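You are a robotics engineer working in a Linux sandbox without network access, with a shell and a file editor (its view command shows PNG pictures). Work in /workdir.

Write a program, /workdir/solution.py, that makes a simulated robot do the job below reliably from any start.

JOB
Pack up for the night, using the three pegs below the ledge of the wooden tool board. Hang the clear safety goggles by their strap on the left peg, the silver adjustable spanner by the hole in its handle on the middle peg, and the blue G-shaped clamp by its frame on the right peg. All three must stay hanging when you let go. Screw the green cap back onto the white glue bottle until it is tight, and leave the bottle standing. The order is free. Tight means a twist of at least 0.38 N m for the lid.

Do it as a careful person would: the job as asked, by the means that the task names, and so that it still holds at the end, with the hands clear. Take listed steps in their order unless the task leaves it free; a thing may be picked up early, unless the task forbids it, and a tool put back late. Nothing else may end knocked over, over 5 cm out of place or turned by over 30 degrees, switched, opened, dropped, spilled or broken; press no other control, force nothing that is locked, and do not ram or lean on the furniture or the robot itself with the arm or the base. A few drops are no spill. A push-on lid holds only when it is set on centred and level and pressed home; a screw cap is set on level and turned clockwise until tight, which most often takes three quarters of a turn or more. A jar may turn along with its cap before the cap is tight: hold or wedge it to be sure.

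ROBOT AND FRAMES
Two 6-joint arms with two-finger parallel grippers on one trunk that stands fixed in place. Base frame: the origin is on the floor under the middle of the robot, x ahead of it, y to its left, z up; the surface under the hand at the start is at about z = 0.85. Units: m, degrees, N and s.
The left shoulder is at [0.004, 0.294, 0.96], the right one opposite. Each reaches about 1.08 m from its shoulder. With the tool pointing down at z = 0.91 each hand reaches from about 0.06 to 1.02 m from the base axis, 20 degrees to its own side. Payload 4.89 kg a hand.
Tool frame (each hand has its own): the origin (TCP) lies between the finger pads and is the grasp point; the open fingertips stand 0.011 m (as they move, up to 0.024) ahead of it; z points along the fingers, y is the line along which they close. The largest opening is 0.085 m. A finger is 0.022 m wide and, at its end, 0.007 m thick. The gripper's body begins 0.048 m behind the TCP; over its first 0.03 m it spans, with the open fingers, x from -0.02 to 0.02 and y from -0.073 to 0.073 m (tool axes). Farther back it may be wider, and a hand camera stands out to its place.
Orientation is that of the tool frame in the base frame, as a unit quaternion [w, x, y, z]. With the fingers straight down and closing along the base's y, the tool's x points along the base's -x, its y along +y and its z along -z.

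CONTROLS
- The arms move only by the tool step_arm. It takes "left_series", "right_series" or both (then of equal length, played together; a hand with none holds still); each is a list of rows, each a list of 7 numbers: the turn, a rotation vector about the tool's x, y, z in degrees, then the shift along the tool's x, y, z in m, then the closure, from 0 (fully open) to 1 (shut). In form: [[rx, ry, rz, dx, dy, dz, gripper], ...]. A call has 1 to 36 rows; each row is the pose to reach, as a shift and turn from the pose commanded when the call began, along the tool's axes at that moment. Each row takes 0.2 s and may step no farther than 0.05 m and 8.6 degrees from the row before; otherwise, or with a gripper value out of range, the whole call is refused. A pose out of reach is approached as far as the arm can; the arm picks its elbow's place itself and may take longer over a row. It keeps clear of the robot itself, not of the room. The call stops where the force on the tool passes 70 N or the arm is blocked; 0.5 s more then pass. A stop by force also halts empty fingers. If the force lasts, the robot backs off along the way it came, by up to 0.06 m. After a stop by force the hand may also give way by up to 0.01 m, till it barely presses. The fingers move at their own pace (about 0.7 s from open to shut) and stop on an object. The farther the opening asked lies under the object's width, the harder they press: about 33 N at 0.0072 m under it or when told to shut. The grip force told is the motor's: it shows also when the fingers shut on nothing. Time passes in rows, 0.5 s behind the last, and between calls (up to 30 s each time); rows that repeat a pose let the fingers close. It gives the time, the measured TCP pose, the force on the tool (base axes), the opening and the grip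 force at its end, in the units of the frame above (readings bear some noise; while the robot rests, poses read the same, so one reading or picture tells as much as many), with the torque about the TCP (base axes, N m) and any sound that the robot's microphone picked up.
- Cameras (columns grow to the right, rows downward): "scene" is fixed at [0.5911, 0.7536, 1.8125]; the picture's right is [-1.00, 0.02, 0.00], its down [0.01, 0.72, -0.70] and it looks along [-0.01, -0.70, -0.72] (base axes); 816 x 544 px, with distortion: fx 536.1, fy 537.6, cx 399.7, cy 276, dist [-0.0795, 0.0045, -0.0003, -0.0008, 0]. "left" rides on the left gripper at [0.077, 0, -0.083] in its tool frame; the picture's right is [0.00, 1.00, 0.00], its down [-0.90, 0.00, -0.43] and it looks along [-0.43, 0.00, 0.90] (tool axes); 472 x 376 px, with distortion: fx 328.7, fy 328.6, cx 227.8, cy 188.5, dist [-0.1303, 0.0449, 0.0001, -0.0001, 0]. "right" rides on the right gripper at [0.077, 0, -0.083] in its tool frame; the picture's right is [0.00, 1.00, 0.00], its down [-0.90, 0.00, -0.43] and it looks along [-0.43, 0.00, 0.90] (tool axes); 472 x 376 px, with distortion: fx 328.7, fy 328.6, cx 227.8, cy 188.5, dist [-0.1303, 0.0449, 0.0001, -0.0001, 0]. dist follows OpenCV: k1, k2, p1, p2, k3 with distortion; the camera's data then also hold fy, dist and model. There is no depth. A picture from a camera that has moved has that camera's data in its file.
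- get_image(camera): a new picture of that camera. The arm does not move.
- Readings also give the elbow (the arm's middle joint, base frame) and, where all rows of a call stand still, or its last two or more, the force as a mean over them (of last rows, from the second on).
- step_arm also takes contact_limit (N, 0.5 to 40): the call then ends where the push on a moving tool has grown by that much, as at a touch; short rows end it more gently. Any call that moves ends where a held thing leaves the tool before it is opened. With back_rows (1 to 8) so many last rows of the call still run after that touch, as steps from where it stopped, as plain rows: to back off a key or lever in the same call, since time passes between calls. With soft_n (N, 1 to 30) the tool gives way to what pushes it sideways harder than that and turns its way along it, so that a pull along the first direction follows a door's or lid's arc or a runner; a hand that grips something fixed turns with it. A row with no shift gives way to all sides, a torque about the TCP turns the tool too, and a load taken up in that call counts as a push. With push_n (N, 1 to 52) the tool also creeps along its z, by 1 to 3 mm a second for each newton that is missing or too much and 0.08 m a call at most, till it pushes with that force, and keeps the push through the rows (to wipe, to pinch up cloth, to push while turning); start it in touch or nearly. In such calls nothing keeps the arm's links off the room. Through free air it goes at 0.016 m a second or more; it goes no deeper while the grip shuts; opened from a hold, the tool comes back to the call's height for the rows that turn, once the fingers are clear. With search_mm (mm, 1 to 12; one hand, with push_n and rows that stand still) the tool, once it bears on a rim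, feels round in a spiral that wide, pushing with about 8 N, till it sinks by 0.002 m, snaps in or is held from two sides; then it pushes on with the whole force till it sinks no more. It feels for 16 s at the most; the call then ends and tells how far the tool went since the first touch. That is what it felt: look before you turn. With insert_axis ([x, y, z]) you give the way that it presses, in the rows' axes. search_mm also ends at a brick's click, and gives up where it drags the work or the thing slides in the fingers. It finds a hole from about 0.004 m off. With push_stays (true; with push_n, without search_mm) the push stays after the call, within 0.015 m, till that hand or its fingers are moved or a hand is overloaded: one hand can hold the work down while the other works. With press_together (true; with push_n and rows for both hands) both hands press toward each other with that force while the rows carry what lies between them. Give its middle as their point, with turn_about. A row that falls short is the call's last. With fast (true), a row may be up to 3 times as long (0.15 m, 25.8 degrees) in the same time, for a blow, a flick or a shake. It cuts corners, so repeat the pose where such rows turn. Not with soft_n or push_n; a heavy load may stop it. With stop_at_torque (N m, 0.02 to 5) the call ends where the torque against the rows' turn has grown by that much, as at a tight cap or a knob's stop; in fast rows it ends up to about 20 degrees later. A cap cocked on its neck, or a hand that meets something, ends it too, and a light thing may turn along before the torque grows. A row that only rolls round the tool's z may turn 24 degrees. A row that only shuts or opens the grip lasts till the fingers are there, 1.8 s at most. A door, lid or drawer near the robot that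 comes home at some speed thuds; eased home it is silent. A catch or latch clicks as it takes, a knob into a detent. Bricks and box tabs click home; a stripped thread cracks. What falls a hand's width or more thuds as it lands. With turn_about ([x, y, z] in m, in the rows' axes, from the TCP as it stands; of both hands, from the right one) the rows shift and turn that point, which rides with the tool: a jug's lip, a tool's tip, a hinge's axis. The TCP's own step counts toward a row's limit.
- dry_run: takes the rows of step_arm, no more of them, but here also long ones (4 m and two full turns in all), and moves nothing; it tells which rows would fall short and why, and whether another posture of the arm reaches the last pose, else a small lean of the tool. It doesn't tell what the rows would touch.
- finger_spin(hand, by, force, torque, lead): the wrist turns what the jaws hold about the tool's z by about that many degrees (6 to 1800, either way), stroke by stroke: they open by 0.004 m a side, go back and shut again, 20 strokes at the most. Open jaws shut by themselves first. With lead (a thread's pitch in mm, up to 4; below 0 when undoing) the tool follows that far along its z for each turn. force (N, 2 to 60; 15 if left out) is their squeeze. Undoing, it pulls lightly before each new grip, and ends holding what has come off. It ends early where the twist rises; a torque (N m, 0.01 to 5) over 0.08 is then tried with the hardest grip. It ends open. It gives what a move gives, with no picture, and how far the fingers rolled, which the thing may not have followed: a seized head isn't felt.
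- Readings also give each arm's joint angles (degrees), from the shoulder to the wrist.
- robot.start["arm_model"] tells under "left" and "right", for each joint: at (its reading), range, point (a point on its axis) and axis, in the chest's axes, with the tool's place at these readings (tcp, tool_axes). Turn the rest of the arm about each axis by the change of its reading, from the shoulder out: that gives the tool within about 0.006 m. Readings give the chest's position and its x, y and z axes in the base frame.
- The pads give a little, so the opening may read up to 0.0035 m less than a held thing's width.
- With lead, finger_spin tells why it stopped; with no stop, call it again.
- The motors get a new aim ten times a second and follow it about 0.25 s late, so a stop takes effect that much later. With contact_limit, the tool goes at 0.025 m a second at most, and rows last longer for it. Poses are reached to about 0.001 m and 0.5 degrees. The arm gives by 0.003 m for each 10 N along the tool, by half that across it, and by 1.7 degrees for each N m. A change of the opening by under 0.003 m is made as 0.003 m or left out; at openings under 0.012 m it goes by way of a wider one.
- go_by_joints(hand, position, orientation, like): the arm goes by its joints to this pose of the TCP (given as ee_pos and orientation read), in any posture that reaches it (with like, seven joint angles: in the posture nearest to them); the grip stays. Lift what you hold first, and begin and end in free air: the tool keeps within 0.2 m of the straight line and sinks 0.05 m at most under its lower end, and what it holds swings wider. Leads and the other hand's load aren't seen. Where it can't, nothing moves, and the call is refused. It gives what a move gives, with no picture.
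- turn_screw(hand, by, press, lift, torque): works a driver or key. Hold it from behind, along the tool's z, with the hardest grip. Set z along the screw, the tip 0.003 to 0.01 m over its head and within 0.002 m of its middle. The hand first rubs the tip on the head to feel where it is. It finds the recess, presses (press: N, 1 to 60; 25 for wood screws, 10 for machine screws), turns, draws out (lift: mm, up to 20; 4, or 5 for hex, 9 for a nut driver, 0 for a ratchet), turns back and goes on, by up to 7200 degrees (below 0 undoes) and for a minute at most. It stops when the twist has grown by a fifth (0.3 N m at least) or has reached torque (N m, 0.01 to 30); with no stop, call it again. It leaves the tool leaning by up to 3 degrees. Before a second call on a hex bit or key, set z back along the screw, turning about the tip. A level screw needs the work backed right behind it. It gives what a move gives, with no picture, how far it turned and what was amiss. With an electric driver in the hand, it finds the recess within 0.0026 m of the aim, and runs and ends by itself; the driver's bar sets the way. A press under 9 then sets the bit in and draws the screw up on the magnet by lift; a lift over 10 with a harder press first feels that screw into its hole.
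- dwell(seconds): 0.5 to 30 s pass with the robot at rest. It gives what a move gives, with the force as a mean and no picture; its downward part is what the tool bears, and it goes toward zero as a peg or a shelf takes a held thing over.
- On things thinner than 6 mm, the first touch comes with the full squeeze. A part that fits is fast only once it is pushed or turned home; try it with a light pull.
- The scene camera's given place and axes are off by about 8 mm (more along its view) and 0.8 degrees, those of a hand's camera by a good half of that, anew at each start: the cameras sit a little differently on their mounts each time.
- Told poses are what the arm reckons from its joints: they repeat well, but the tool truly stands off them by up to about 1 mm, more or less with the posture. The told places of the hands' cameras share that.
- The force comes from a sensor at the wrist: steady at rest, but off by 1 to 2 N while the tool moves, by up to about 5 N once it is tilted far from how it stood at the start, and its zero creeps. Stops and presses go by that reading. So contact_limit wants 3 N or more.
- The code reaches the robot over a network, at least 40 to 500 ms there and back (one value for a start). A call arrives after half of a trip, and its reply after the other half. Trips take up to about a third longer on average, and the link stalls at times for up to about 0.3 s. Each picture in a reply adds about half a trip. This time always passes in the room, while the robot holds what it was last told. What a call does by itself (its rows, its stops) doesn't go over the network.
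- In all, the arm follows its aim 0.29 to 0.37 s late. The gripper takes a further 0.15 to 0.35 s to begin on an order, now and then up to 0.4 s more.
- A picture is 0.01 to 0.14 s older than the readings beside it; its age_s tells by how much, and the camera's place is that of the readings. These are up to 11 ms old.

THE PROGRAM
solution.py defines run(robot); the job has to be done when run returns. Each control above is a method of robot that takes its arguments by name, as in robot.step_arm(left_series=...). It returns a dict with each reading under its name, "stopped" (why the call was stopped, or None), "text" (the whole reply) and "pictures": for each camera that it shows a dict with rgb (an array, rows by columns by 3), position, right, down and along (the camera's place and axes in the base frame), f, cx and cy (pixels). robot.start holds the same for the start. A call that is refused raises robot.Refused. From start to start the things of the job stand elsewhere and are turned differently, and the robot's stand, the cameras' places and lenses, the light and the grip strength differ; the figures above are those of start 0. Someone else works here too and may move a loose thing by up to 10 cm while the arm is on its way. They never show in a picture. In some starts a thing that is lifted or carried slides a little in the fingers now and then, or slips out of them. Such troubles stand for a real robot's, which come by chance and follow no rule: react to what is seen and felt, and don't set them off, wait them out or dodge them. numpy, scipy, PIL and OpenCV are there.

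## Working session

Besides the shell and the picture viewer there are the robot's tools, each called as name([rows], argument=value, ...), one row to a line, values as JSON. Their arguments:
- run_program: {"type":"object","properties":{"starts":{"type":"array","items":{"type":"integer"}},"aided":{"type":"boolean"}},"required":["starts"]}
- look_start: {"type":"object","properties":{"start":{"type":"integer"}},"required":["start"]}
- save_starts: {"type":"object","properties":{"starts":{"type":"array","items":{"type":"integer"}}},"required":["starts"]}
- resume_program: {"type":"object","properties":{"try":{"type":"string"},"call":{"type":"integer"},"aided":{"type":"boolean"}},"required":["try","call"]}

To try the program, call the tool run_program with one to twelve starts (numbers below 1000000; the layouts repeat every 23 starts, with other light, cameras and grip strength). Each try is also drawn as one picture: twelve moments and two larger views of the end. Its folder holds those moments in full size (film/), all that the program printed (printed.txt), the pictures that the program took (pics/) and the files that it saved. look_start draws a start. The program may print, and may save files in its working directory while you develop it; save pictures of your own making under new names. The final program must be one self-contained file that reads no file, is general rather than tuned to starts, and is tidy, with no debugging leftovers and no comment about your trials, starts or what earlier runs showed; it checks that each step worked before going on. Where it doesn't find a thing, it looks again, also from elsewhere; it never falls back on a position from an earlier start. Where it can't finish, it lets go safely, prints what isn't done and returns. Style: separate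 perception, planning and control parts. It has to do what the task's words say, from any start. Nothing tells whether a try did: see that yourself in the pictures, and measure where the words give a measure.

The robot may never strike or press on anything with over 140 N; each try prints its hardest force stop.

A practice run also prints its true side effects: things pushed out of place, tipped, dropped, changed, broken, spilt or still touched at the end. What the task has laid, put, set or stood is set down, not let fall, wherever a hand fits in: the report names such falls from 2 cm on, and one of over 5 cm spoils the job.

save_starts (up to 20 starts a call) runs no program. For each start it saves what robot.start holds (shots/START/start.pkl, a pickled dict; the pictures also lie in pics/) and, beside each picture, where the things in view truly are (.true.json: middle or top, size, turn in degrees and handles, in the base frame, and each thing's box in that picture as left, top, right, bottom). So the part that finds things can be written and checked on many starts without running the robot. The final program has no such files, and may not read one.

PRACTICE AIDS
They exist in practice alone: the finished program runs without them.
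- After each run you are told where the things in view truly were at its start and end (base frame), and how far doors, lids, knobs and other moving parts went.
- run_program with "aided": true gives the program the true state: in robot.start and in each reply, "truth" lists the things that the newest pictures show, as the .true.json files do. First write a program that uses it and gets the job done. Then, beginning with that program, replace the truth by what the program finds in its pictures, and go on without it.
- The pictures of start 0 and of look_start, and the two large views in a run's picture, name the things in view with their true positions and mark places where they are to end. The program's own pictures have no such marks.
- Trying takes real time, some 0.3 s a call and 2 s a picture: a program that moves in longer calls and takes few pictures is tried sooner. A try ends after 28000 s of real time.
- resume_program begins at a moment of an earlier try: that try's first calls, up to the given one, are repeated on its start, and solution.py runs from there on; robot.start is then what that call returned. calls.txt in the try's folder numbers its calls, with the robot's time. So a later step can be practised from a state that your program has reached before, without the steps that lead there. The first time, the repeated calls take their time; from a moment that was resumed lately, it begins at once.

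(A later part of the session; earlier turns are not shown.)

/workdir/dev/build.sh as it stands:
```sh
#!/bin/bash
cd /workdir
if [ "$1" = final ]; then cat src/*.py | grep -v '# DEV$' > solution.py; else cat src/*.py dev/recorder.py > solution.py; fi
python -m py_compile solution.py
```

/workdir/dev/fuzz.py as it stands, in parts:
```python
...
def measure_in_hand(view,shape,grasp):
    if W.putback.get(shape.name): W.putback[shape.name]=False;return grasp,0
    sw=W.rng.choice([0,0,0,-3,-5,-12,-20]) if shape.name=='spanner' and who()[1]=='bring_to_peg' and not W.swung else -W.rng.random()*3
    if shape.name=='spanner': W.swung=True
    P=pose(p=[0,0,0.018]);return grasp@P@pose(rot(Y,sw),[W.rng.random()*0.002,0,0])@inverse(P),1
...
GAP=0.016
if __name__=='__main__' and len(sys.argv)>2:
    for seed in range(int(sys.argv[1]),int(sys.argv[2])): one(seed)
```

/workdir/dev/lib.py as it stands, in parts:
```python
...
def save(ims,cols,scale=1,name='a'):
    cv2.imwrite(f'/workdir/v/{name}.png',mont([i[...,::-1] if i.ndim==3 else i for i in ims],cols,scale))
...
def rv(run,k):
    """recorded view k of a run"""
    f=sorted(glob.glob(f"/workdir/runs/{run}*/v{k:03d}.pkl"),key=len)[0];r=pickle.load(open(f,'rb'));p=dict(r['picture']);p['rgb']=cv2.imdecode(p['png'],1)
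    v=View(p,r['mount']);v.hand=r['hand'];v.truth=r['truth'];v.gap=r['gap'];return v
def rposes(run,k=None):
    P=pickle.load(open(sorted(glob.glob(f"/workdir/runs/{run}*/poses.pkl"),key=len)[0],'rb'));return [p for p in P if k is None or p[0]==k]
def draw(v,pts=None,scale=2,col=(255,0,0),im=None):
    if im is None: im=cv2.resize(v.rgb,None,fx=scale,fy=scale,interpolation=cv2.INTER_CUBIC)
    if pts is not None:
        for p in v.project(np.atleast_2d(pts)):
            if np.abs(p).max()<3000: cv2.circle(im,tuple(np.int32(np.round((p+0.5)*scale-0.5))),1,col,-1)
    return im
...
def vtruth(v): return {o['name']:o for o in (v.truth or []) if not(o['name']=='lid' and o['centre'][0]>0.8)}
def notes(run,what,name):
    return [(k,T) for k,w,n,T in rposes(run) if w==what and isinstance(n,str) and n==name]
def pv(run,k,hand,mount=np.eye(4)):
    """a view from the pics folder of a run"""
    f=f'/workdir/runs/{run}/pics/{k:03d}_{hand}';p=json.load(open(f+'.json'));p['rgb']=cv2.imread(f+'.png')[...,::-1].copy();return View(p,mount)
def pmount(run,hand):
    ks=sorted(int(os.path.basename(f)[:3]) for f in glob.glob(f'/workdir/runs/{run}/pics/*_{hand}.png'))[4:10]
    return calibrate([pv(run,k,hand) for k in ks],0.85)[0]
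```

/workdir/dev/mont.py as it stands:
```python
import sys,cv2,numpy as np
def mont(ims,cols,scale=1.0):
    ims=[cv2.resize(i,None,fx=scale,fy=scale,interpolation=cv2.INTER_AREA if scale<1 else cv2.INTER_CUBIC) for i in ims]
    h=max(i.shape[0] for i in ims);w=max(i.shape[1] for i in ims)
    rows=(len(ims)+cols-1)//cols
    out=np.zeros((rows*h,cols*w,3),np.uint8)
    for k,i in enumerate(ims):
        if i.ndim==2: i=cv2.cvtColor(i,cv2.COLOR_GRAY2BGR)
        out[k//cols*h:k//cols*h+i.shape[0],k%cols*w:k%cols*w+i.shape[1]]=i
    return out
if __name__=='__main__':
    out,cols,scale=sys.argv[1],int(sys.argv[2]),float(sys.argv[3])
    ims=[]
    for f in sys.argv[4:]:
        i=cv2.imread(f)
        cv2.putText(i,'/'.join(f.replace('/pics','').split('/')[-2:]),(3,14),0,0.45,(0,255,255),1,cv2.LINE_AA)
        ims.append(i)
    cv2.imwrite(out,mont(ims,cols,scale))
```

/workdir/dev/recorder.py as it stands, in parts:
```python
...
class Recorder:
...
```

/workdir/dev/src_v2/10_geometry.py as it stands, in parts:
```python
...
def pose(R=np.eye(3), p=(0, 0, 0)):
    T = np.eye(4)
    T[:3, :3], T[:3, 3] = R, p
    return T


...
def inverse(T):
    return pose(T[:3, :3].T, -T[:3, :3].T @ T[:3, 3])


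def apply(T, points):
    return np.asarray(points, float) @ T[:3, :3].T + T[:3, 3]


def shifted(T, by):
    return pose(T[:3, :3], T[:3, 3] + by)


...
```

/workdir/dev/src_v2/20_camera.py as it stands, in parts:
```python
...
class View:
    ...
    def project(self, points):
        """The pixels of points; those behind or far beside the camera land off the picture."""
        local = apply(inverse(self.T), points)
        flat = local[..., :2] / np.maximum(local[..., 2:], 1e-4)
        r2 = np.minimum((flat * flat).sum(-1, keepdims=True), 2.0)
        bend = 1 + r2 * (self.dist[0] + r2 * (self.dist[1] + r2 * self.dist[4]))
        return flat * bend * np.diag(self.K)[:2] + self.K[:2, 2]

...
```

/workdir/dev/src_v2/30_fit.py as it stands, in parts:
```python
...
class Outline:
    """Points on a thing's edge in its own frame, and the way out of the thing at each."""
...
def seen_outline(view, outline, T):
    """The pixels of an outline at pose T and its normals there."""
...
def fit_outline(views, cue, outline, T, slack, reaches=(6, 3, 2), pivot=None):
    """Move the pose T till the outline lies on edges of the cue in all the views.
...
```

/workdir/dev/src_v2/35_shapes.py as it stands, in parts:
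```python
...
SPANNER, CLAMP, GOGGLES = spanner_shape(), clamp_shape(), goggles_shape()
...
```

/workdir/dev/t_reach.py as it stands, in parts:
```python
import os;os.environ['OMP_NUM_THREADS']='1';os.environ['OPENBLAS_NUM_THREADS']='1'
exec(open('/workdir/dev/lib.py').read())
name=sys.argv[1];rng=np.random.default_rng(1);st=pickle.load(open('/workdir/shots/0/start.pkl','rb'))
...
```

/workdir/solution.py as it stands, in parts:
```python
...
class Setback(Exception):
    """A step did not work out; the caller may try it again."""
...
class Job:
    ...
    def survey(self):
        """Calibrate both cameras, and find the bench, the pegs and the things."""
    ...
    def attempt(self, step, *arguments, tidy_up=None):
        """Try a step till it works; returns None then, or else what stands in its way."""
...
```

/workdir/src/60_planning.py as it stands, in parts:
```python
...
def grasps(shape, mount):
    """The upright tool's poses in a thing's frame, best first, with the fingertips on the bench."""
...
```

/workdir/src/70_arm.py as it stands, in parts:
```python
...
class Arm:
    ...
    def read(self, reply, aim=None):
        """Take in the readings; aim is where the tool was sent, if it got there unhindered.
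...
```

run_program(starts=[3192,1995,3072,3168], aided=true)

```text
start 3192: the program ran to its end; ended at 153 s after 73 calls; force stops 0; side effects: none; picture: runs/052_start3192/film.png
truly, at the start (base frame, m): g clamp middle [0.351, -0.459, 0.863], turned -48.0 degrees; right peg top [1.01, -0.3, 1.229], turned -90.0 degrees; adjustable spanner middle [0.408, -0.088, 0.858], turned 36.0 degrees; middle peg top [1.01, -0.05, 1.229], turned -90.0 degrees; safety goggles middle [0.338, 0.156, 0.887], turned -174.0 degrees; left peg top [1.01, 0.2, 1.229], turned -90.0 degrees; glue bottle middle [0.428, -0.256, 0.934], turned -106.0 degrees; lid middle [0.33, -0.25, 0.858], turned -90.0 degrees
truly, at the end (base frame, m): g clamp middle [0.351, -0.459, 0.863], turned -48.0 degrees; right peg top [1.01, -0.3, 1.229], turned -90.0 degrees; adjustable spanner middle [0.408, -0.088, 0.858], turned 36.0 degrees; middle peg top [1.01, -0.05, 1.229], turned -90.0 degrees; safety goggles middle [0.996, 0.197, 1.151], turned -73.0 degrees; left peg top [1.01, 0.2, 1.229], turned -90.0 degrees; glue bottle middle [0.428, -0.256, 0.934], turned -106.0 degrees; spirit level middle [0.998, 0.2, 1.386], turned -89.0 degrees; hand brush middle [0.88, 0.299, 0.889], turned -90.0 degrees; wooden mallet middle [0.75, 0.31, 0.88], turned -87.0 degrees; oak rail middle [0.57, -0.5, 0.865], turned -97.0 degrees; tape measure middle [0.99, 0.16, 0.883], turned -70.0 degrees; dowelled rail middle [0.62, 0.33, 0.87], turned -90.0 degrees; drill feed lever middle [0.724, 0.622, 1.376], turned to -0.0 degrees (shut 0.0, open 100.0); pencil middle [0.98, 0.31, 0.854], turned -82.0 degrees; sanding block middle [0.73, 0.05, 0.865], turned -73.0 degrees
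truly, parts that move: right dowel slides from 0 (shut) to 14 (open) mm: 0 at the start, 0 to 0 on the way, 0 at the end; left dowel slides from 0 (shut) to 14 (open) mm: 0 at the start, 0 to 0 on the way, 0 at the end; drill stop button slides from 0 (shut) to 4 (open) mm: -0 at the start, -0 to -0 on the way, -0 at the end; drill guard turns from 0 (shut) to 100 (open) degrees: 0 at the start, 0 to 0 on the way, 0 at the end; drill feed lever turns from 0 (shut) to 100 (open) degrees: -0 at the start, -0 to -0 on the way, -0 at the end; drill start button slides from 0 (shut) to 4 (open) mm: -0 at the start, -0 to -0 on the way, -0 at the end; drill chuck turns from 0 (shut) to 360 (open) degrees: 0 at the start, 0 to 0 on the way, 0 at the end; drill quill slides from 0 (shut) to 60 (open) mm: -0 at the start, -0 to -0 on the way, -0 at the end
None

start 1995: the program ran to its end; ended at 1070 s after 402 calls; force stops 0; side effects: none; picture: runs/052_start1995/film.png
truly, at the start (base frame, m): g clamp middle [0.468, -0.26, 0.863], turned 87.0 degrees; right peg top [1.06, -0.2, 1.229], turned -90.0 degrees; adjustable spanner middle [0.455, 0.0, 0.858], turned -90.0 degrees; middle peg top [1.06, 0.05, 1.229], turned -90.0 degrees; safety goggles middle [0.412, 0.319, 0.887], turned 53.0 degrees; left peg top [1.06, 0.3, 1.229], turned -90.0 degrees; glue bottle middle [0.531, -0.052, 0.934], turned -176.0 degrees; lid middle [0.38, -0.15, 0.858], turned -90.0 degrees
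truly, at the end (base frame, m): g clamp middle [0.468, -0.26, 0.863], turned 87.0 degrees; right peg top [1.06, -0.2, 1.229], turned -90.0 degrees; adjustable spanner middle [0.455, 0.0, 0.858], turned -90.0 degrees; middle peg top [1.06, 0.05, 1.229], turned -90.0 degrees; safety goggles middle [0.401, 0.453, 0.928], turned -167.0 degrees; left peg top [1.06, 0.3, 1.229], turned -90.0 degrees; glue bottle middle [0.531, -0.052, 0.934], turned -176.0 degrees; wire brush middle [1.048, -0.28, 1.38], turned -93.0 degrees; battery pack middle [0.8, -0.54, 0.885], turned -85.0 degrees; lid middle [1.0, -0.18, 1.033], turned -90.0 degrees; glue pot middle [0.8, -0.34, 0.873], turned -90.0 degrees; glue brush middle [0.72, -0.38, 0.857], turned -90.0 degrees; right dowel middle [0.673, 0.36, 0.898], slid to 0.0 (shut 0.0, open 0.014); left dowel middle [0.673, 0.5, 0.898], slid to 0.0 (shut 0.0, open 0.014); oak rail middle [0.62, -0.4, 0.865], turned -97.0 degrees; oil brush middle [0.9, -0.28, 0.857], turned -90.0 degrees
truly, parts that move: right dowel slides from 0 (shut) to 14 (open) mm: 0 at the start, 0 to 0 on the way, 0 at the end; left dowel slides from 0 (shut) to 14 (open) mm: 0 at the start, 0 to 0 on the way, 0 at the end; drill feed lever turns from 0 (shut) to 100 (open) degrees: -0 at the start, -0 to -0 on the way, -0 at the end
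Setback: the goggles slipped out of the fingers.
Setback: there is no sign of the goggles.
Setback: there is no sign of the goggles.
Setback: there is no sign of the goggles.
Setback: there is no sign of the goggles.
Setback: there is no sign of the goggles.
Setback: there is no sign of the goggles.
Setback: there is no sign of the goggles.
Setback: there is no sign of the goggles.
Setback: there is no sign of the goggles.
there is no sign of the goggles

start 3072: the program ran to its end; ended at 255 s after 109 calls; force stops 0; side effects: none; picture: runs/052_start3072/film.png
truly, at the start (base frame, m): g clamp middle [0.421, -0.412, 0.863], turned 122.0 degrees; right peg top [1.01, -0.3, 1.229], turned -90.0 degrees; adjustable spanner middle [0.447, -0.078, 0.858], turned -90.0 degrees; middle peg top [1.01, -0.05, 1.229], turned -90.0 degrees; safety goggles middle [0.4, 0.249, 0.887], turned -20.0 degrees; left peg top [1.01, 0.2, 1.229], turned -90.0 degrees; glue bottle middle [0.337, -0.08, 0.934], turned 56.0 degrees
truly, at the end (base frame, m): g clamp middle [0.421, -0.412, 0.863], turned 122.0 degrees; right peg top [1.01, -0.3, 1.229], turned -90.0 degrees; adjustable spanner middle [0.447, -0.078, 0.858], turned -90.0 degrees; middle peg top [1.01, -0.05, 1.229], turned -90.0 degrees; safety goggles middle [1.001, 0.2, 1.151], turned -103.0 degrees; left peg top [1.01, 0.2, 1.229], turned -90.0 degrees; glue bottle middle [0.337, -0.08, 0.934], turned 56.0 degrees; spirit level middle [0.998, 0.2, 1.386], turned -89.0 degrees; hand brush middle [0.88, 0.299, 0.889], turned -90.0 degrees; wooden mallet middle [0.75, 0.31, 0.88], turned -87.0 degrees; right dowel middle [0.62, 0.26, 0.898], slid to 0.0 (shut 0.0, open 0.014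); oak rail middle [0.57, -0.5, 0.865], turned -97.0 degrees; left dowel middle [0.62, 0.4, 0.898], slid to 0.0 (shut 0.0, open 0.014); tape measure middle [0.99, 0.16, 0.883], turned -70.0 degrees; dowelled rail middle [0.62, 0.33, 0.87], turned -90.0 degrees; drill feed lever middle [0.724, 0.622, 1.376], turned to -0.0 degrees (shut 0.0, open 100.0)
truly, parts that move: right dowel slides from 0 (shut) to 14 (open) mm: 0 at the start, 0 to 0 on the way, 0 at the end; left dowel slides from 0 (shut) to 14 (open) mm: 0 at the start, 0 to 0 on the way, 0 at the end; drill feed lever turns from 0 (shut) to 100 (open) degrees: -0 at the start, -0 to -0 on the way, -0 at the end
Setback: the goggles slipped out of the fingers.
None

start 3168: the program ran to its end; ended at 161 s after 74 calls; force stops 0; side effects: none; picture: runs/052_start3168/film.png
truly, at the start (base frame, m): g clamp middle [0.468, -0.26, 0.863], turned 87.0 degrees; right peg top [1.06, -0.2, 1.229], turned -90.0 degrees; adjustable spanner middle [0.455, 0.0, 0.858], turned -90.0 degrees; middle peg top [1.06, 0.05, 1.229], turned -90.0 degrees; safety goggles middle [0.412, 0.319, 0.887], turned 53.0 degrees; left peg top [1.06, 0.3, 1.229], turned -90.0 degrees; glue bottle middle [0.531, -0.052, 0.934], turned -176.0 degrees; lid middle [0.38, -0.15, 0.858], turned -90.0 degrees
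truly, at the end (base frame, m): g clamp middle [0.468, -0.26, 0.863], turned 87.0 degrees; right peg top [1.06, -0.2, 1.229], turned -90.0 degrees; adjustable spanner middle [0.455, 0.0, 0.858], turned -90.0 degrees; middle peg top [1.06, 0.05, 1.229], turned -90.0 degrees; safety goggles middle [1.041, 0.297, 1.152], turned -86.0 degrees; left peg top [1.06, 0.3, 1.229], turned -90.0 degrees; glue bottle middle [0.531, -0.052, 0.934], turned -176.0 degrees; spirit level middle [1.048, 0.3, 1.386], turned -89.0 degrees; hand brush middle [0.93, 0.399, 0.889], turned -90.0 degrees; wooden mallet middle [0.8, 0.41, 0.88], turned -87.0 degrees; oak rail middle [0.62, -0.4, 0.865], turned -97.0 degrees; tape measure middle [1.04, 0.26, 0.883], turned -70.0 degrees; left dowel middle [0.67, 0.5, 0.898], slid to 0.0 (shut 0.0, open 0.014); dowelled rail middle [0.67, 0.43, 0.87], turned -90.0 degrees; drill feed lever middle [0.774, 0.722, 1.376], turned to -0.0 degrees (shut 0.0, open 100.0); pencil middle [1.03, 0.41, 0.854], turned -82.0 degrees
truly, parts that move: right dowel slides from 0 (shut) to 14 (open) mm: 0 at the start, 0 to 0 on the way, 0 at the end; left dowel slides from 0 (shut) to 14 (open) mm: 0 at the start, 0 to 0 on the way, 0 at the end; drill stop button slides from 0 (shut) to 4 (open) mm: -0 at the start, -0 to -0 on the way, -0 at the end; drill feed lever turns from 0 (shut) to 100 (open) degrees: -0 at the start, -0 to -0 on the way, -0 at the end
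None
```

```bash
cd /workdir && cp dev/final_v4.py solution.py; for s in 3192 1995 3072 3168; do echo == $s; grep -h -E "inhand goggles|truth safety|lowered goggles|hanging goggles|SETBACK" runs/052_start$s/log.txt | cut -c1-170; done
```

```text
== 3192
c0 t0 v0    truth safety goggles [ 338.  156.  887. -174.    1.]
c53 t117 v21    truth safety goggles [ 336.  158.  916. -174.    1.]
c54 t120 v21    truth safety goggles [ 337.  158. 1203. -174.    1.]
c55 t125 v21    truth safety goggles [ 795.  221. 1167.  -92.   94.]
c57 t126 v22 inhand goggles 1.0000 [ 0.0007 -0.0021  0.0039] [-0.0675 -2.1009  0.1567] 0.0053 @[0.8141 0.2192 1.2389] 175.0
c58 t127 v22    truth safety goggles [ 799.  222. 1169.  -91.   93.]
c60 t128 v23 inhand goggles 1.0000 [-0.0011 -0.0001  0.0017] [ 0.0127 -1.8499  0.2022] 0.0053 @[0.816  0.2194 1.2424] 173.2
c61 t130 v23    truth safety goggles [ 919.  201. 1181.  -89.   92.]
c62 t130 v24 inhand goggles 1.0000 [-0.     -0.0001  0.001 ] [-0.0044 -1.0701  0.0653] 0.0053 @[0.936  0.1988 1.2526] 175.4
c63 t131 v24    truth safety goggles [ 930.  201. 1181.  -88.   91.]
c64 t138 v24    truth safety goggles [ 984.  200. 1176.  -88.   91.]
c65 t139 v24    truth safety goggles [ 984.  200. 1162.  -88.   91.]
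c66 t142 v24    truth safety goggles [ 984.  200. 1154.  -88.   91.]
c66 t142 v24 lowered goggles [ 0.0004 -0.     -0.0329]
c67 t144 v24    truth safety goggles [ 996.  197. 1151.  -73.   98.]
c73 t153 v25 hanging goggles 1.0000 [ 0.0013  0.0019 -0.0335] @[1.0023 0.2005 1.2262] -171.2
== 1995
c0 t0 v0    truth safety goggles [412. 319. 887.  53.   1.]
c52 t126 v21    truth safety goggles [414. 316. 887.  51.   1.]
c53 t128 v21    truth safety goggles [414. 316. 916.  51.   1.]
c54 t131 v21    truth safety goggles [ 414.  316. 1201.   52.    1.]
c55 t134 v21    truth safety goggles [ 410.  458.  929. -166.   90.]
c55 t134 v21 SETBACK the goggles slipped out of the fingers
c56 t135 v21    truth safety goggles [ 401.  453.  928. -167.   88.]
c90 t212 v36 SETBACK there is no sign of the goggles
c130 t321 v53 SETBACK there is no sign of the goggles
c170 t426 v70 SETBACK there is no sign of the goggles
c208 t530 v86 SETBACK there is no sign of the goggles
c248 t637 v103 SETBACK there is no sign of the goggles
c284 t736 v118 SETBACK there is no sign of the goggles
c324 t835 v135 SETBACK there is no sign of the goggles
c364 t960 v152 SETBACK there is no sign of the goggles
c402 t1069 v168 SETBACK there is no sign of the goggles
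== 3072
c0 t0 v0    truth safety goggles [400. 249. 887. -20.   1.]
c53 t138 v21    truth safety goggles [406. 249. 887. -16.   0.]
c54 t140 v21 SETBACK the goggles slipped out of the fingers
c69 t172 v25    truth safety goggles [356. 235. 887. -21.   1.]
c87 t204 v32    truth safety goggles [359. 233. 887. -20.   0.]
c88 t206 v32    truth safety goggles [358. 233. 918. -20.   0.]
c89 t209 v32    truth safety goggles [ 357.  233. 1203.  -20.    0.]
c90 t215 v32    truth safety goggles [ 690.  394. 1246.  127.   49.]
c91 t221 v32    truth safety goggles [ 796.  219. 1171.  -90.   93.]
c93 t222 v33 inhand goggles 0.9412 [-0.0025 -0.0029  0.0051] [-0.0613 -2.9107  0.5116] 0.0053 @[0.8133 0.2152 1.2401] 170.9
c94 t224 v33    truth safety goggles [ 800.  222. 1171.  -88.   90.]
c96 t226 v34 inhand goggles 1.0000 [-0.0009  0.0003  0.0015] [ 0.0312 -1.4608  0.2102] 0.0053 @[0.8183 0.2187 1.2421] 167.9
c97 t228 v34    truth safety goggles [ 921.  202. 1183.  -87.   90.]
c98 t228 v35 inhand goggles 0.9375 [-0.0001  0.0001  0.0013] [ 0.0188 -1.3297  0.1174] 0.0053 @[0.9365 0.1982 1.2537] 172.0
c99 t230 v35    truth safety goggles [ 933.  201. 1181.  -86.   89.]
c100 t237 v35    truth safety goggles [ 986.  201. 1177.  -86.   89.]
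c101 t239 v35    truth safety goggles [ 987.  201. 1164.  -86.   89.]
c102 t242 v35    truth safety goggles [ 986.  200. 1155.  -86.   89.]
c102 t242 v35 lowered goggles [ 0.0001  0.0002 -0.0336]
c103 t244 v35    truth safety goggles [1001.  200. 1151. -103.   96.]
c109 t255 v36 hanging goggles 1.0000 [ 0.0002 -0.001  -0.0402] @[1.0101 0.197  1.2247] 173.6
== 3168
c0 t0 v0    truth safety goggles [412. 319. 887.  53.   1.]
c53 t120 v21    truth safety goggles [412. 317. 917.  52.   1.]
c54 t123 v21    truth safety goggles [ 413.  318. 1202.   52.    1.]
c55 t129 v21    truth safety goggles [ 751.  383. 1180. -125.   67.]
c56 t132 v21    truth safety goggles [ 835.  316. 1167.  -93.   95.]
c58 t133 v22 inhand goggles 0.9444 [ 0.0039 -0.0026  0.0058] [-0.0442 -4.5727 -0.0028] 0.0043 @[0.862  0.319  1.2365] 173.9
c59 t134 v22    truth safety goggles [ 842.  313. 1173.  -90.   93.]
c61 t135 v23 inhand goggles 0.9412 [-0.0011 -0.0002  0.0023] [ 0.0088 -1.8777  0.2504] 0.0043 @[0.8676 0.3154 1.242 ] 177.9
c62 t137 v23    truth safety goggles [ 962.  295. 1185.  -89.   91.]
c63 t137 v24 inhand goggles 0.9375 [-0.0006  0.0003  0.0023] [ 0.0378 -2.6523  0.1948] 0.0041 @[0.986  0.2977 1.2539] 173.5
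c64 t139 v24    truth safety goggles [ 974.  295. 1183.  -86.   89.]
c65 t145 v24    truth safety goggles [1027.  295. 1179.  -87.   89.]
c66 t147 v24    truth safety goggles [1028.  296. 1166.  -87.   89.]
c67 t150 v24    truth safety goggles [1028.  295. 1155.  -86.   90.]
c67 t150 v24 lowered goggles [-0.0022  0.0006 -0.0332]
c68 t152 v24    truth safety goggles [1042.  298. 1152.  -85.  100.]
c74 t160 v25 hanging goggles 0.9756 [ 0.0004 -0.0034 -0.0331] @[1.054  0.2953 1.2256] -160.8
```

```bash
cd /workdir && cat > dev/band.py <<'EOF'
exec(open('/workdir/dev/lib.py').read())
import re
def strap_edges(view, T, half_width=0.01, half_thick=0.0015):
    middle = GOGGLES.outline
    pixels, normals = seen_outline(view, middle, T)
    corners = np.array([middle.points + across * middle.outward + along * Z
                        for across in (-half_thick, half_thick) for along in (-half_width, half_width)])
    reach = ((view.project(apply(T, corners)) - pixels) * normals).sum(-1)
    each = np.arange(len(pixels))
    return (Outline(corners[reach.argmax(0), each], middle.outward)
            + Outline(corners[reach.argmin(0), each], -middle.outward))
def refine(view, T, w=0.01, t=0.0015, slack=(0.005, 0.001, 0.005, 0.5, 10, 1)):
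    pads = view.tool @ pose(p=[0, 0, 0.018])
    for reaches in ((10, 5), (4, 2)):
        T, share = fit_outline([view], coolness, strap_edges(view, T, w, t), T, list(slack), reaches, pads)
    return T, share
C = np.array([-0.07, 0, 0.027])
def cases():
    out = []
    for d in sorted(glob.glob('/workdir/runs/0[345]*_start*')):
        if not os.path.exists(d + '/poses.pkl') or int(os.path.basename(d)[:3]) < 35: continue
        run = os.path.basename(d)
        for k, T in notes(run, 'inhand', 'goggles')[-1:]:
            v = rv(run, k); o = vtruth(v).get('safety goggles')
            if o and o['centre'][0] > 0.7: out.append((run, v, T, o))
    return out
def slid(run, ks, truth=None):
    m = pmount(run, 'left'); out = []
    g = grasps(GOGGLES, m)
    vs = [pv(run, k, 'left', m) for k in ks]
    best = max(((measure_in_hand(vs[0], GOGGLES, shifted(x, 0.004 * Z))) for x in g[:2]), key=lambda r: r[1])
    grasp = best[0]
    for v in vs:
        if v is not vs[0]: grasp, _ = measure_in_hand(v, GOGGLES, grasp)
        out.append((run, v, v.tool @ inverse(grasp), truth if v is vs[-1] else None))
    return out
def report(T, o):
    tilt = np.degrees(np.arccos(T[2, 2]))
    return np.r_[(apply(T, C) - o['centre']) * 1000, tilt - o['tilt']]
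if __name__ == '__main__':
    cs = cases()
    pickle.dump([(r, None, T, o) for r, v, T, o in cs], open('/tmp/x.pkl', 'wb'))
    v = pv('051_start3192', 80, 'left', pmount('050_start3192', 'left'))
    s = slid('050_start3192', (71, 73))
    T = v.tool @ inverse(s[-1][1].tool) @ s[-1][2]
    cs.append(('3192 slid', v, T, dict(centre=[0.973, 0.202, 1.154], tilt=95)))
    np.set_printoptions(precision=1)
    ims = []
    for run, v, T, o in cs:
        R, share = refine(v, T)
        print(run, report(T, o), report(R, o), round(share, 2))
        ims.append(draw(v, apply(R, strap_edges(v, R).points), 2))
    save(ims[-6:], 3, 0.6)
EOF
time python3 dev/band.py
```

```text
035_start713 [-6.5 -0.5 -0.2  2.7] [-19.5  -3.4   6.5  -6. ] 0.97
035_start715 [-8.3 -1.6  2.9  3.2] [-23.   -4.6   9.6  -6.5] 0.93
035_start716 [-6.5  1.2 -0.3  4. ] [-7.2  3.6  1.2 -4.5] 0.76
035_start717 [-7.5  0.8  1.2  1.2] [-21.   -2.2   7.4  -6.5] 0.92
035_start718 [-2.   0.8 -0.   2.1] [-16.2  -2.4   6.6  -6.1] 0.88
035_start720 [-7.  -1.1  0.6  1.9] [-20.1  -3.7   6.9  -6.4] 0.94
035_start721 [-6.7 -1.1  1.   2.7] [-19.1  -3.8   7.2  -5.9] 0.94
035_start722 [-6.3 -0.2 -0.4  2.8] [-16.5  -3.3   5.2  -5.7] 0.9
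035_start724 [-5.  -2.3 -0.4  0.2] [-19.2  -4.7   6.4  -6. ] 0.9
035_start727 [-6.5  1.   0.6  3.7] [-14.8  -0.2   5.2  -5.7] 0.89
035_start730 [-6.4  1.1 -0.4  4. ] [-10.6   1.9   2.5  -5.1] 0.78
035_start734 [-7.3  1.5  2.3  4.2] [-18.4  -1.4   7.8  -5.3] 0.93
037_start1204 [-5.  -1.4 -0.3  1.9] [-18.5  -3.6   6.1  -5.7] 0.97
039_start808 [-6.4 -2.   1.1  2.8] [-21.1  -5.2   7.5  -6.6] 0.93
041_start810 [-6.8 -2.3  1.5  6.5] [-18.2  -5.4   7.6  -4.7] 0.92
043_start1204 [-5.2 -0.4 -0.5  1.9] [-20.3  -2.6   6.5  -5.9] 0.94
043_start1324 [-4.7  0.9  0.   2.6] [-13.3  -0.4   5.   -4.8] 0.86
043_start812 [-7.7  0.4  1.9  4.4] [-22.   -2.6   8.3  -6.3] 0.9
043_start814 [-7.1  0.4  0.7  2.4] [-22.4  -2.6   7.6  -6.8] 0.86
044_start1324 [-1.9  3.2 -0.7  2.1] [-7.9  3.2  3.1 -4.2] 0.75
052_start3072 [-7.8 -3.6 -0.6  3. ] [-16.4  -5.9   4.3  -5.4] 0.97
052_start3168 [ 1.5  3.  -2.7  2.6] [-12.8   0.9   4.2  -5. ] 0.9
052_start3192 [-6.6 -1.8  0.3  0.8] [-18.8  -4.2   6.1  -6.4] 0.97
3192 slid [ 6.  -3.4 -0.6 -2.7] [-4.3 -2.9 -0.5 -2.4] 0.79
real	0m11.356s
user	0m13.350s
sys	0m0.254s
```

View /workdir/v/a.png

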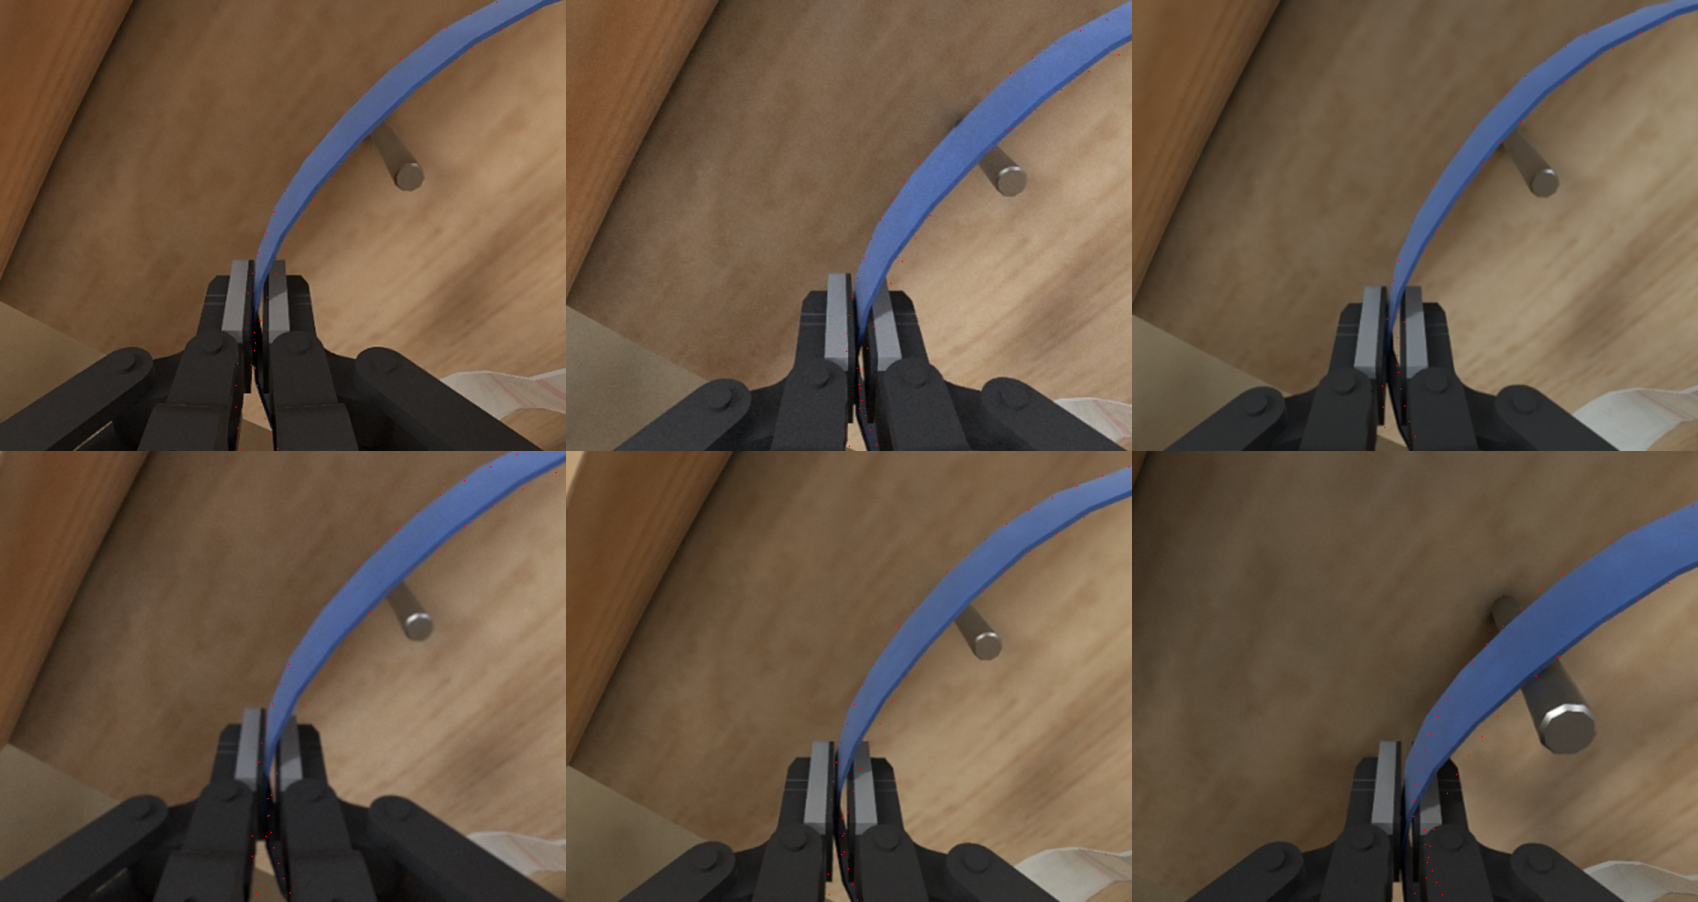

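```bash
cd /workdir && cat > dev/band2.py <<'EOF'
__name__='x'
exec(open('/workdir/dev/band.py').read())
cs = cases()
v = pv('051_start3192', 80, 'left', pmount('050_start3192', 'left'))
s = slid('050_start3192', (71, 73))
cs.append(('3192 slid', v, v.tool @ inverse(s[-1][1].tool) @ s[-1][2], dict(centre=[0.973, 0.202, 1.154], tilt=95)))
np.set_printoptions(precision=1)
E=np.array([report(T,o) for r,v,T,o in cs]); print('now',E.mean(0),E.std(0),E[-1],E[-3])
for w in (0.008,0.009,0.01,0.011,0.012):
  for t in (0.0006,0.001,0.0015,0.002):
    rs=[refine(v,T,w,t) for r,v,T,o in cs]
    E=np.array([report(R,c[3]) for (R,_),c in zip(rs,cs)])
    print(w,t,E.mean(0),E.std(0),E[-1],E[-3],round(np.mean([s for _,s in rs]),2))
EOF
time python3 dev/band2.py
```

```text
now [-5.3 -0.3  0.3  2.5] [3.2 1.8 1.1 1.7] [ 6.  -3.4 -0.6 -2.7] [ 1.5  3.  -2.7  2.6]
0.008 0.0006 [-17.4  -1.2   5.7  -0.2] [4.4 2.  1.5 1.2] [-3.9 -4.5  1.6  4.1] [-16.6   1.1   5.3  -0.1] 0.98
0.008 0.001 [-17.4  -1.4   5.7  -1.9] [4.6 2.  1.7 1.4] [-3.6 -3.9  0.9  2.8] [-12.4   2.2   3.7  -0.8] 0.98
0.008 0.0015 [-17.   -1.9   5.7  -3.9] [4.9 2.2 1.9 1.5] [-3.6 -3.4  0.3  1.2] [-9.4  2.3  2.8 -2. ] 0.94
0.008 0.002 [-16.6  -2.7   5.7  -5.7] [5.1 2.6 2.2 1.6] [-2.9 -2.5 -0.5 -0.2] [-9.4  1.6  2.8 -4.1] 0.9
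0.009 0.0006 [-17.7  -1.3   5.8  -1.6] [4.8 1.9 1.7 1.1] [-3.3 -3.8  0.6  2. ] [-15.3   1.8   4.8  -1.2] 0.98
0.009 0.001 [-17.7  -1.5   5.9  -3.2] [4.7 2.1 1.9 1.2] [-3.1 -3.2  0.2  1. ] [-12.7   2.1   3.9  -2.3] 0.97
0.009 0.0015 [-17.3  -2.2   5.9  -4.8] [5.  2.2 2.1 1.3] [-2.2 -2.1 -0.7 -0.3] [-7.6  3.2  2.2 -2.7] 0.91
0.009 0.002 [-17.3  -3.2   6.   -6.6] [4.6 2.3 2.2 1.2] [-4.  -2.7 -0.7 -2.2] [-11.5   1.2   3.7  -5.3] 0.9
0.01 0.0006 [-17.8  -1.3   5.9  -2.7] [4.5 1.9 1.8 0.9] [-3.2 -2.5  0.   0.3] [-15.    1.9   4.8  -2.5] 0.98
0.01 0.001 [-17.9  -1.8   6.   -4.1] [4.3 2.  1.9 0.9] [-3.7 -3.  -0.3 -0.9] [-10.6   2.6   3.3  -2.8] 0.96
0.01 0.0015 [-16.7  -2.3   5.8  -5.6] [4.9 2.5 2.3 1. ] [-4.3 -2.9 -0.5 -2.4] [-12.8   0.9   4.2  -5. ] 0.9
0.01 0.002 [-16.9  -3.    5.4  -4.9] [4.6 2.8 2.7 5.4] [-3.3 -2.1 -1.2 -3.4] [-13.4  -0.2   4.5  -6.2] 0.84
0.011 0.0006 [-18.   -1.5   6.1  -3.6] [4.6 2.1 2.  0.8] [-5.  -3.   0.1 -1.7] [-11.2   2.6   3.6  -2.6] 0.97
0.011 0.001 [-17.6  -2.    6.1  -4.8] [4.6 2.1 2.  0.8] [-4.4 -3.  -0.4 -2.4] [-9.5  2.8  3.1 -3.6] 0.93
0.011 0.0015 [-16.6  -2.4   5.3  -3.9] [4.2 2.6 2.5 5.5] [-4.1 -2.3 -0.8 -3.8] [-10.9   1.7   3.6  -5.4] 0.85
0.011 0.002 [-15.8  -1.9   3.8  -0.1] [4.1 3.4 3.1 7.6] [-1.  -0.7 -1.6 -3.5] [-14.2   1.3   1.2   7.5] 0.76
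0.012 0.0006 [-17.5  -1.7   6.   -4.3] [4.7 2.2 2.1 0.7] [-4.4 -3.  -0.4 -2.7] [-10.8   2.8   3.6  -3.5] 0.94
0.012 0.001 [-16.7  -1.9   5.3  -3. ] [4.5 2.4 2.4 5.2] [-3.8 -2.1 -0.9 -3.8] [-9.4  3.   3.2 -4.5] 0.86
0.012 0.0015 [-15.9  -1.2   3.5   1.6] [3.7 2.9 2.6 7.2] [-1.6 -1.3 -1.4 -3.5] [-14.1   1.3   1.3   9.4] 0.75
0.012 0.002 [-15.4   0.1   1.8   4.2] [3.7 2.1 1.8 4.3] [-2.4 -0.3 -2.  -6.2] [-11.4   2.9   0.1   6.4] 0.65
real	0m23.210s
user	0m25.060s
sys	0m0.188s
```

```bash
cd /workdir && dev/build.sh; cat >> solution.py <<'EOF'


def run(robot):
    robot = Recorder(robot)
    job = Job(robot)
    plain, state = job.wrist_room, {"done": False}
    def faulty(arm):
        if job.cap_turned > 100 and not job.cap_stiff and not state["done"]:
            state["done"] = True
            raise Setback("staged interruption")
        return plain(arm)
    job.wrist_room = faulty
    job.survey()
    print(job.attempt(job.close_bottle, tidy_up=job.recover))
EOF
```

```text
(no output)
```

run_program(starts=[2067,1947], aided=true)

```text
start 2067: the program ran to its end; ended at 291 s after 111 calls; force stops 0; side effects: none; picture: runs/053_start2067/film.png
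truly, at the start (base frame, m): g clamp middle [0.388, -0.282, 0.863], turned -163.0 degrees; adjustable spanner middle [0.453, 0.034, 0.858], turned 1.0 degrees; safety goggles middle [0.417, 0.253, 0.887], turned 87.0 degrees; glue bottle middle [0.497, -0.099, 0.934], turned 40.0 degrees
truly, at the end (base frame, m): g clamp middle [0.388, -0.282, 0.863], turned -163.0 degrees; adjustable spanner middle [0.453, 0.034, 0.858], turned 1.0 degrees; safety goggles middle [0.417, 0.253, 0.887], turned 87.0 degrees; glue bottle middle [0.499, -0.099, 0.934], turned 41.0 degrees; lid middle [0.499, -0.099, 1.014], turned -126.0 degrees; walnut board middle [0.65, -0.14, 0.861], turned -82.0 degrees; ash board middle [0.65, 0.13, 0.86], turned -96.0 degrees; right dowel middle [0.67, 0.36, 0.898], slid to 0.0 (shut 0.0, open 0.014); felt polishing block middle [0.8, -0.02, 0.871], turned -57.0 degrees; left dowel middle [0.67, 0.5, 0.898], slid to 0.0 (shut 0.0, open 0.014); oil dish middle [0.82, -0.17, 0.873], turned -90.0 degrees; oak rail middle [0.62, -0.4, 0.865], turned -97.0 degrees; dowelled rail middle [0.67, 0.43, 0.87], turned -90.0 degrees; glue brush middle [0.72, -0.38, 0.857], turned -90.0 degrees; walnut offcut middle [0.43, 0.62, 0.862], turned -90.0 degrees; drill stop button middle [0.684, 0.784, 1.325], slid to -0.0 (shut 0.0, open 0.004)
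truly, parts that move: right dowel slides from 0 (shut) to 14 (open) mm: 0 at the start, 0 to 0 on the way, 0 at the end; left dowel slides from 0 (shut) to 14 (open) mm: 0 at the start, 0 to 0 on the way, 0 at the end; drill stop button slides from 0 (shut) to 4 (open) mm: -0 at the start, -0 to -0 on the way, -0 at the end; middle bench drawer slides from 0 (shut) to 360 (open) mm: 0 at the start, 0 to 0 on the way, 0 at the end
Setback: staged interruption.
The cap is tightened to 0.58 N m.
None

start 1947: the program ran to its end; ended at 256 s after 109 calls; force stops 0; side effects: none; picture: runs/053_start1947/film.png
truly, at the start (base frame, m): g clamp middle [0.356, -0.391, 0.863], turned 106.0 degrees; right peg top [0.96, -0.25, 1.229], turned -90.0 degrees; adjustable spanner middle [0.348, -0.026, 0.858], turned 43.0 degrees; middle peg top [0.96, 0.0, 1.229], turned -90.0 degrees; safety goggles middle [0.324, 0.248, 0.887], turned -70.0 degrees; left peg top [0.96, 0.25, 1.229], turned -90.0 degrees; glue bottle middle [0.43, -0.21, 0.934], turned -90.0 degrees; lid middle [0.28, -0.2, 0.858], turned -90.0 degrees
truly, at the end (base frame, m): g clamp middle [0.356, -0.391, 0.863], turned 106.0 degrees; right peg top [0.96, -0.25, 1.229], turned -90.0 degrees; adjustable spanner middle [0.348, -0.026, 0.858], turned 43.0 degrees; middle peg top [0.96, 0.0, 1.229], turned -90.0 degrees; safety goggles middle [0.324, 0.248, 0.887], turned -70.0 degrees; left peg top [0.96, 0.25, 1.229], turned -90.0 degrees; glue bottle middle [0.431, -0.211, 0.934], turned -89.0 degrees; lid middle [0.431, -0.211, 1.014], turned -32.0 degrees; walnut board middle [0.55, -0.19, 0.861], turned -82.0 degrees; left dowel middle [0.57, 0.45, 0.898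], slid to 0.0 (shut 0.0, open 0.014); drill feed lever middle [0.674, 0.672, 1.376], turned to -0.0 degrees (shut 0.0, open 100.0); right dowel middle [0.57, 0.31, 0.898], slid to 0.0 (shut 0.0, open 0.014); oak rail middle [0.52, -0.45, 0.865], turned -97.0 degrees; oil dish middle [0.72, -0.22, 0.873], turned -90.0 degrees; dowelled rail middle [0.57, 0.38, 0.87], turned -90.0 degrees; drill guard middle [0.602, 0.752, 1.189], turned to 0.0 degrees (shut 0.0, open 100.0)
truly, parts that move: right dowel slides from 0 (shut) to 14 (open) mm: 0 at the start, 0 to 0 on the way, 0 at the end; left dowel slides from 0 (shut) to 14 (open) mm: 0 at the start, 0 to 0 on the way, 0 at the end; middle bench drawer slides from 0 (shut) to 360 (open) mm: 0 at the start, 0 to 0 on the way, 0 at the end; drill feed lever turns from 0 (shut) to 100 (open) degrees: -0 at the start, -0 to -0 on the way, -0 at the end; drill guard turns from 0 (shut) to 100 (open) degrees: 0 at the start, 0 to 0 on the way, 0 at the end
Setback: staged interruption.
The cap is tightened to 0.53 N m.
None
```

```bash
cd /workdir && dev/build.sh final && cmp solution.py dev/final_v4.py && echo restored; for s in 2067 1947; do grep -E "turned|twist|eased|SETBACK|sound|closed" runs/053_start$s/log.txt | cut -c1-90; echo; done
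```

```text
restored
c84 t229 v27 turned 159.6000 False [-0.0017 -0.     -0.0017]
c84 t229 v27 SETBACK staged interruption
c91 t248 v27 turned 250.4000 True [-0.0005 -0.0008 -0.001 ]
c96 t257 v27 twist 0.3700
c97 t258 v27 twist 0.4200
c98 t259 v27 twist 0.5100
c99 t261 v27 twist 0.5800
c100 t262 v27 eased 0.1800
c111 t290 v28 closed 1.0000

c84 t206 v27 turned 160.3000 False [ 0.0007  0.0004 -0.002 ]
c84 t206 v27 SETBACK staged interruption
c91 t223 v27 turned 251.0000 True [ 0.0004  0.0004 -0.0009]
c95 t228 v27 twist 0.3600
c96 t229 v27 twist 0.4500
c97 t230 v27 twist 0.5300
c98 t231 v27 eased 0.2000
c109 t256 v28 closed 1.0000
```

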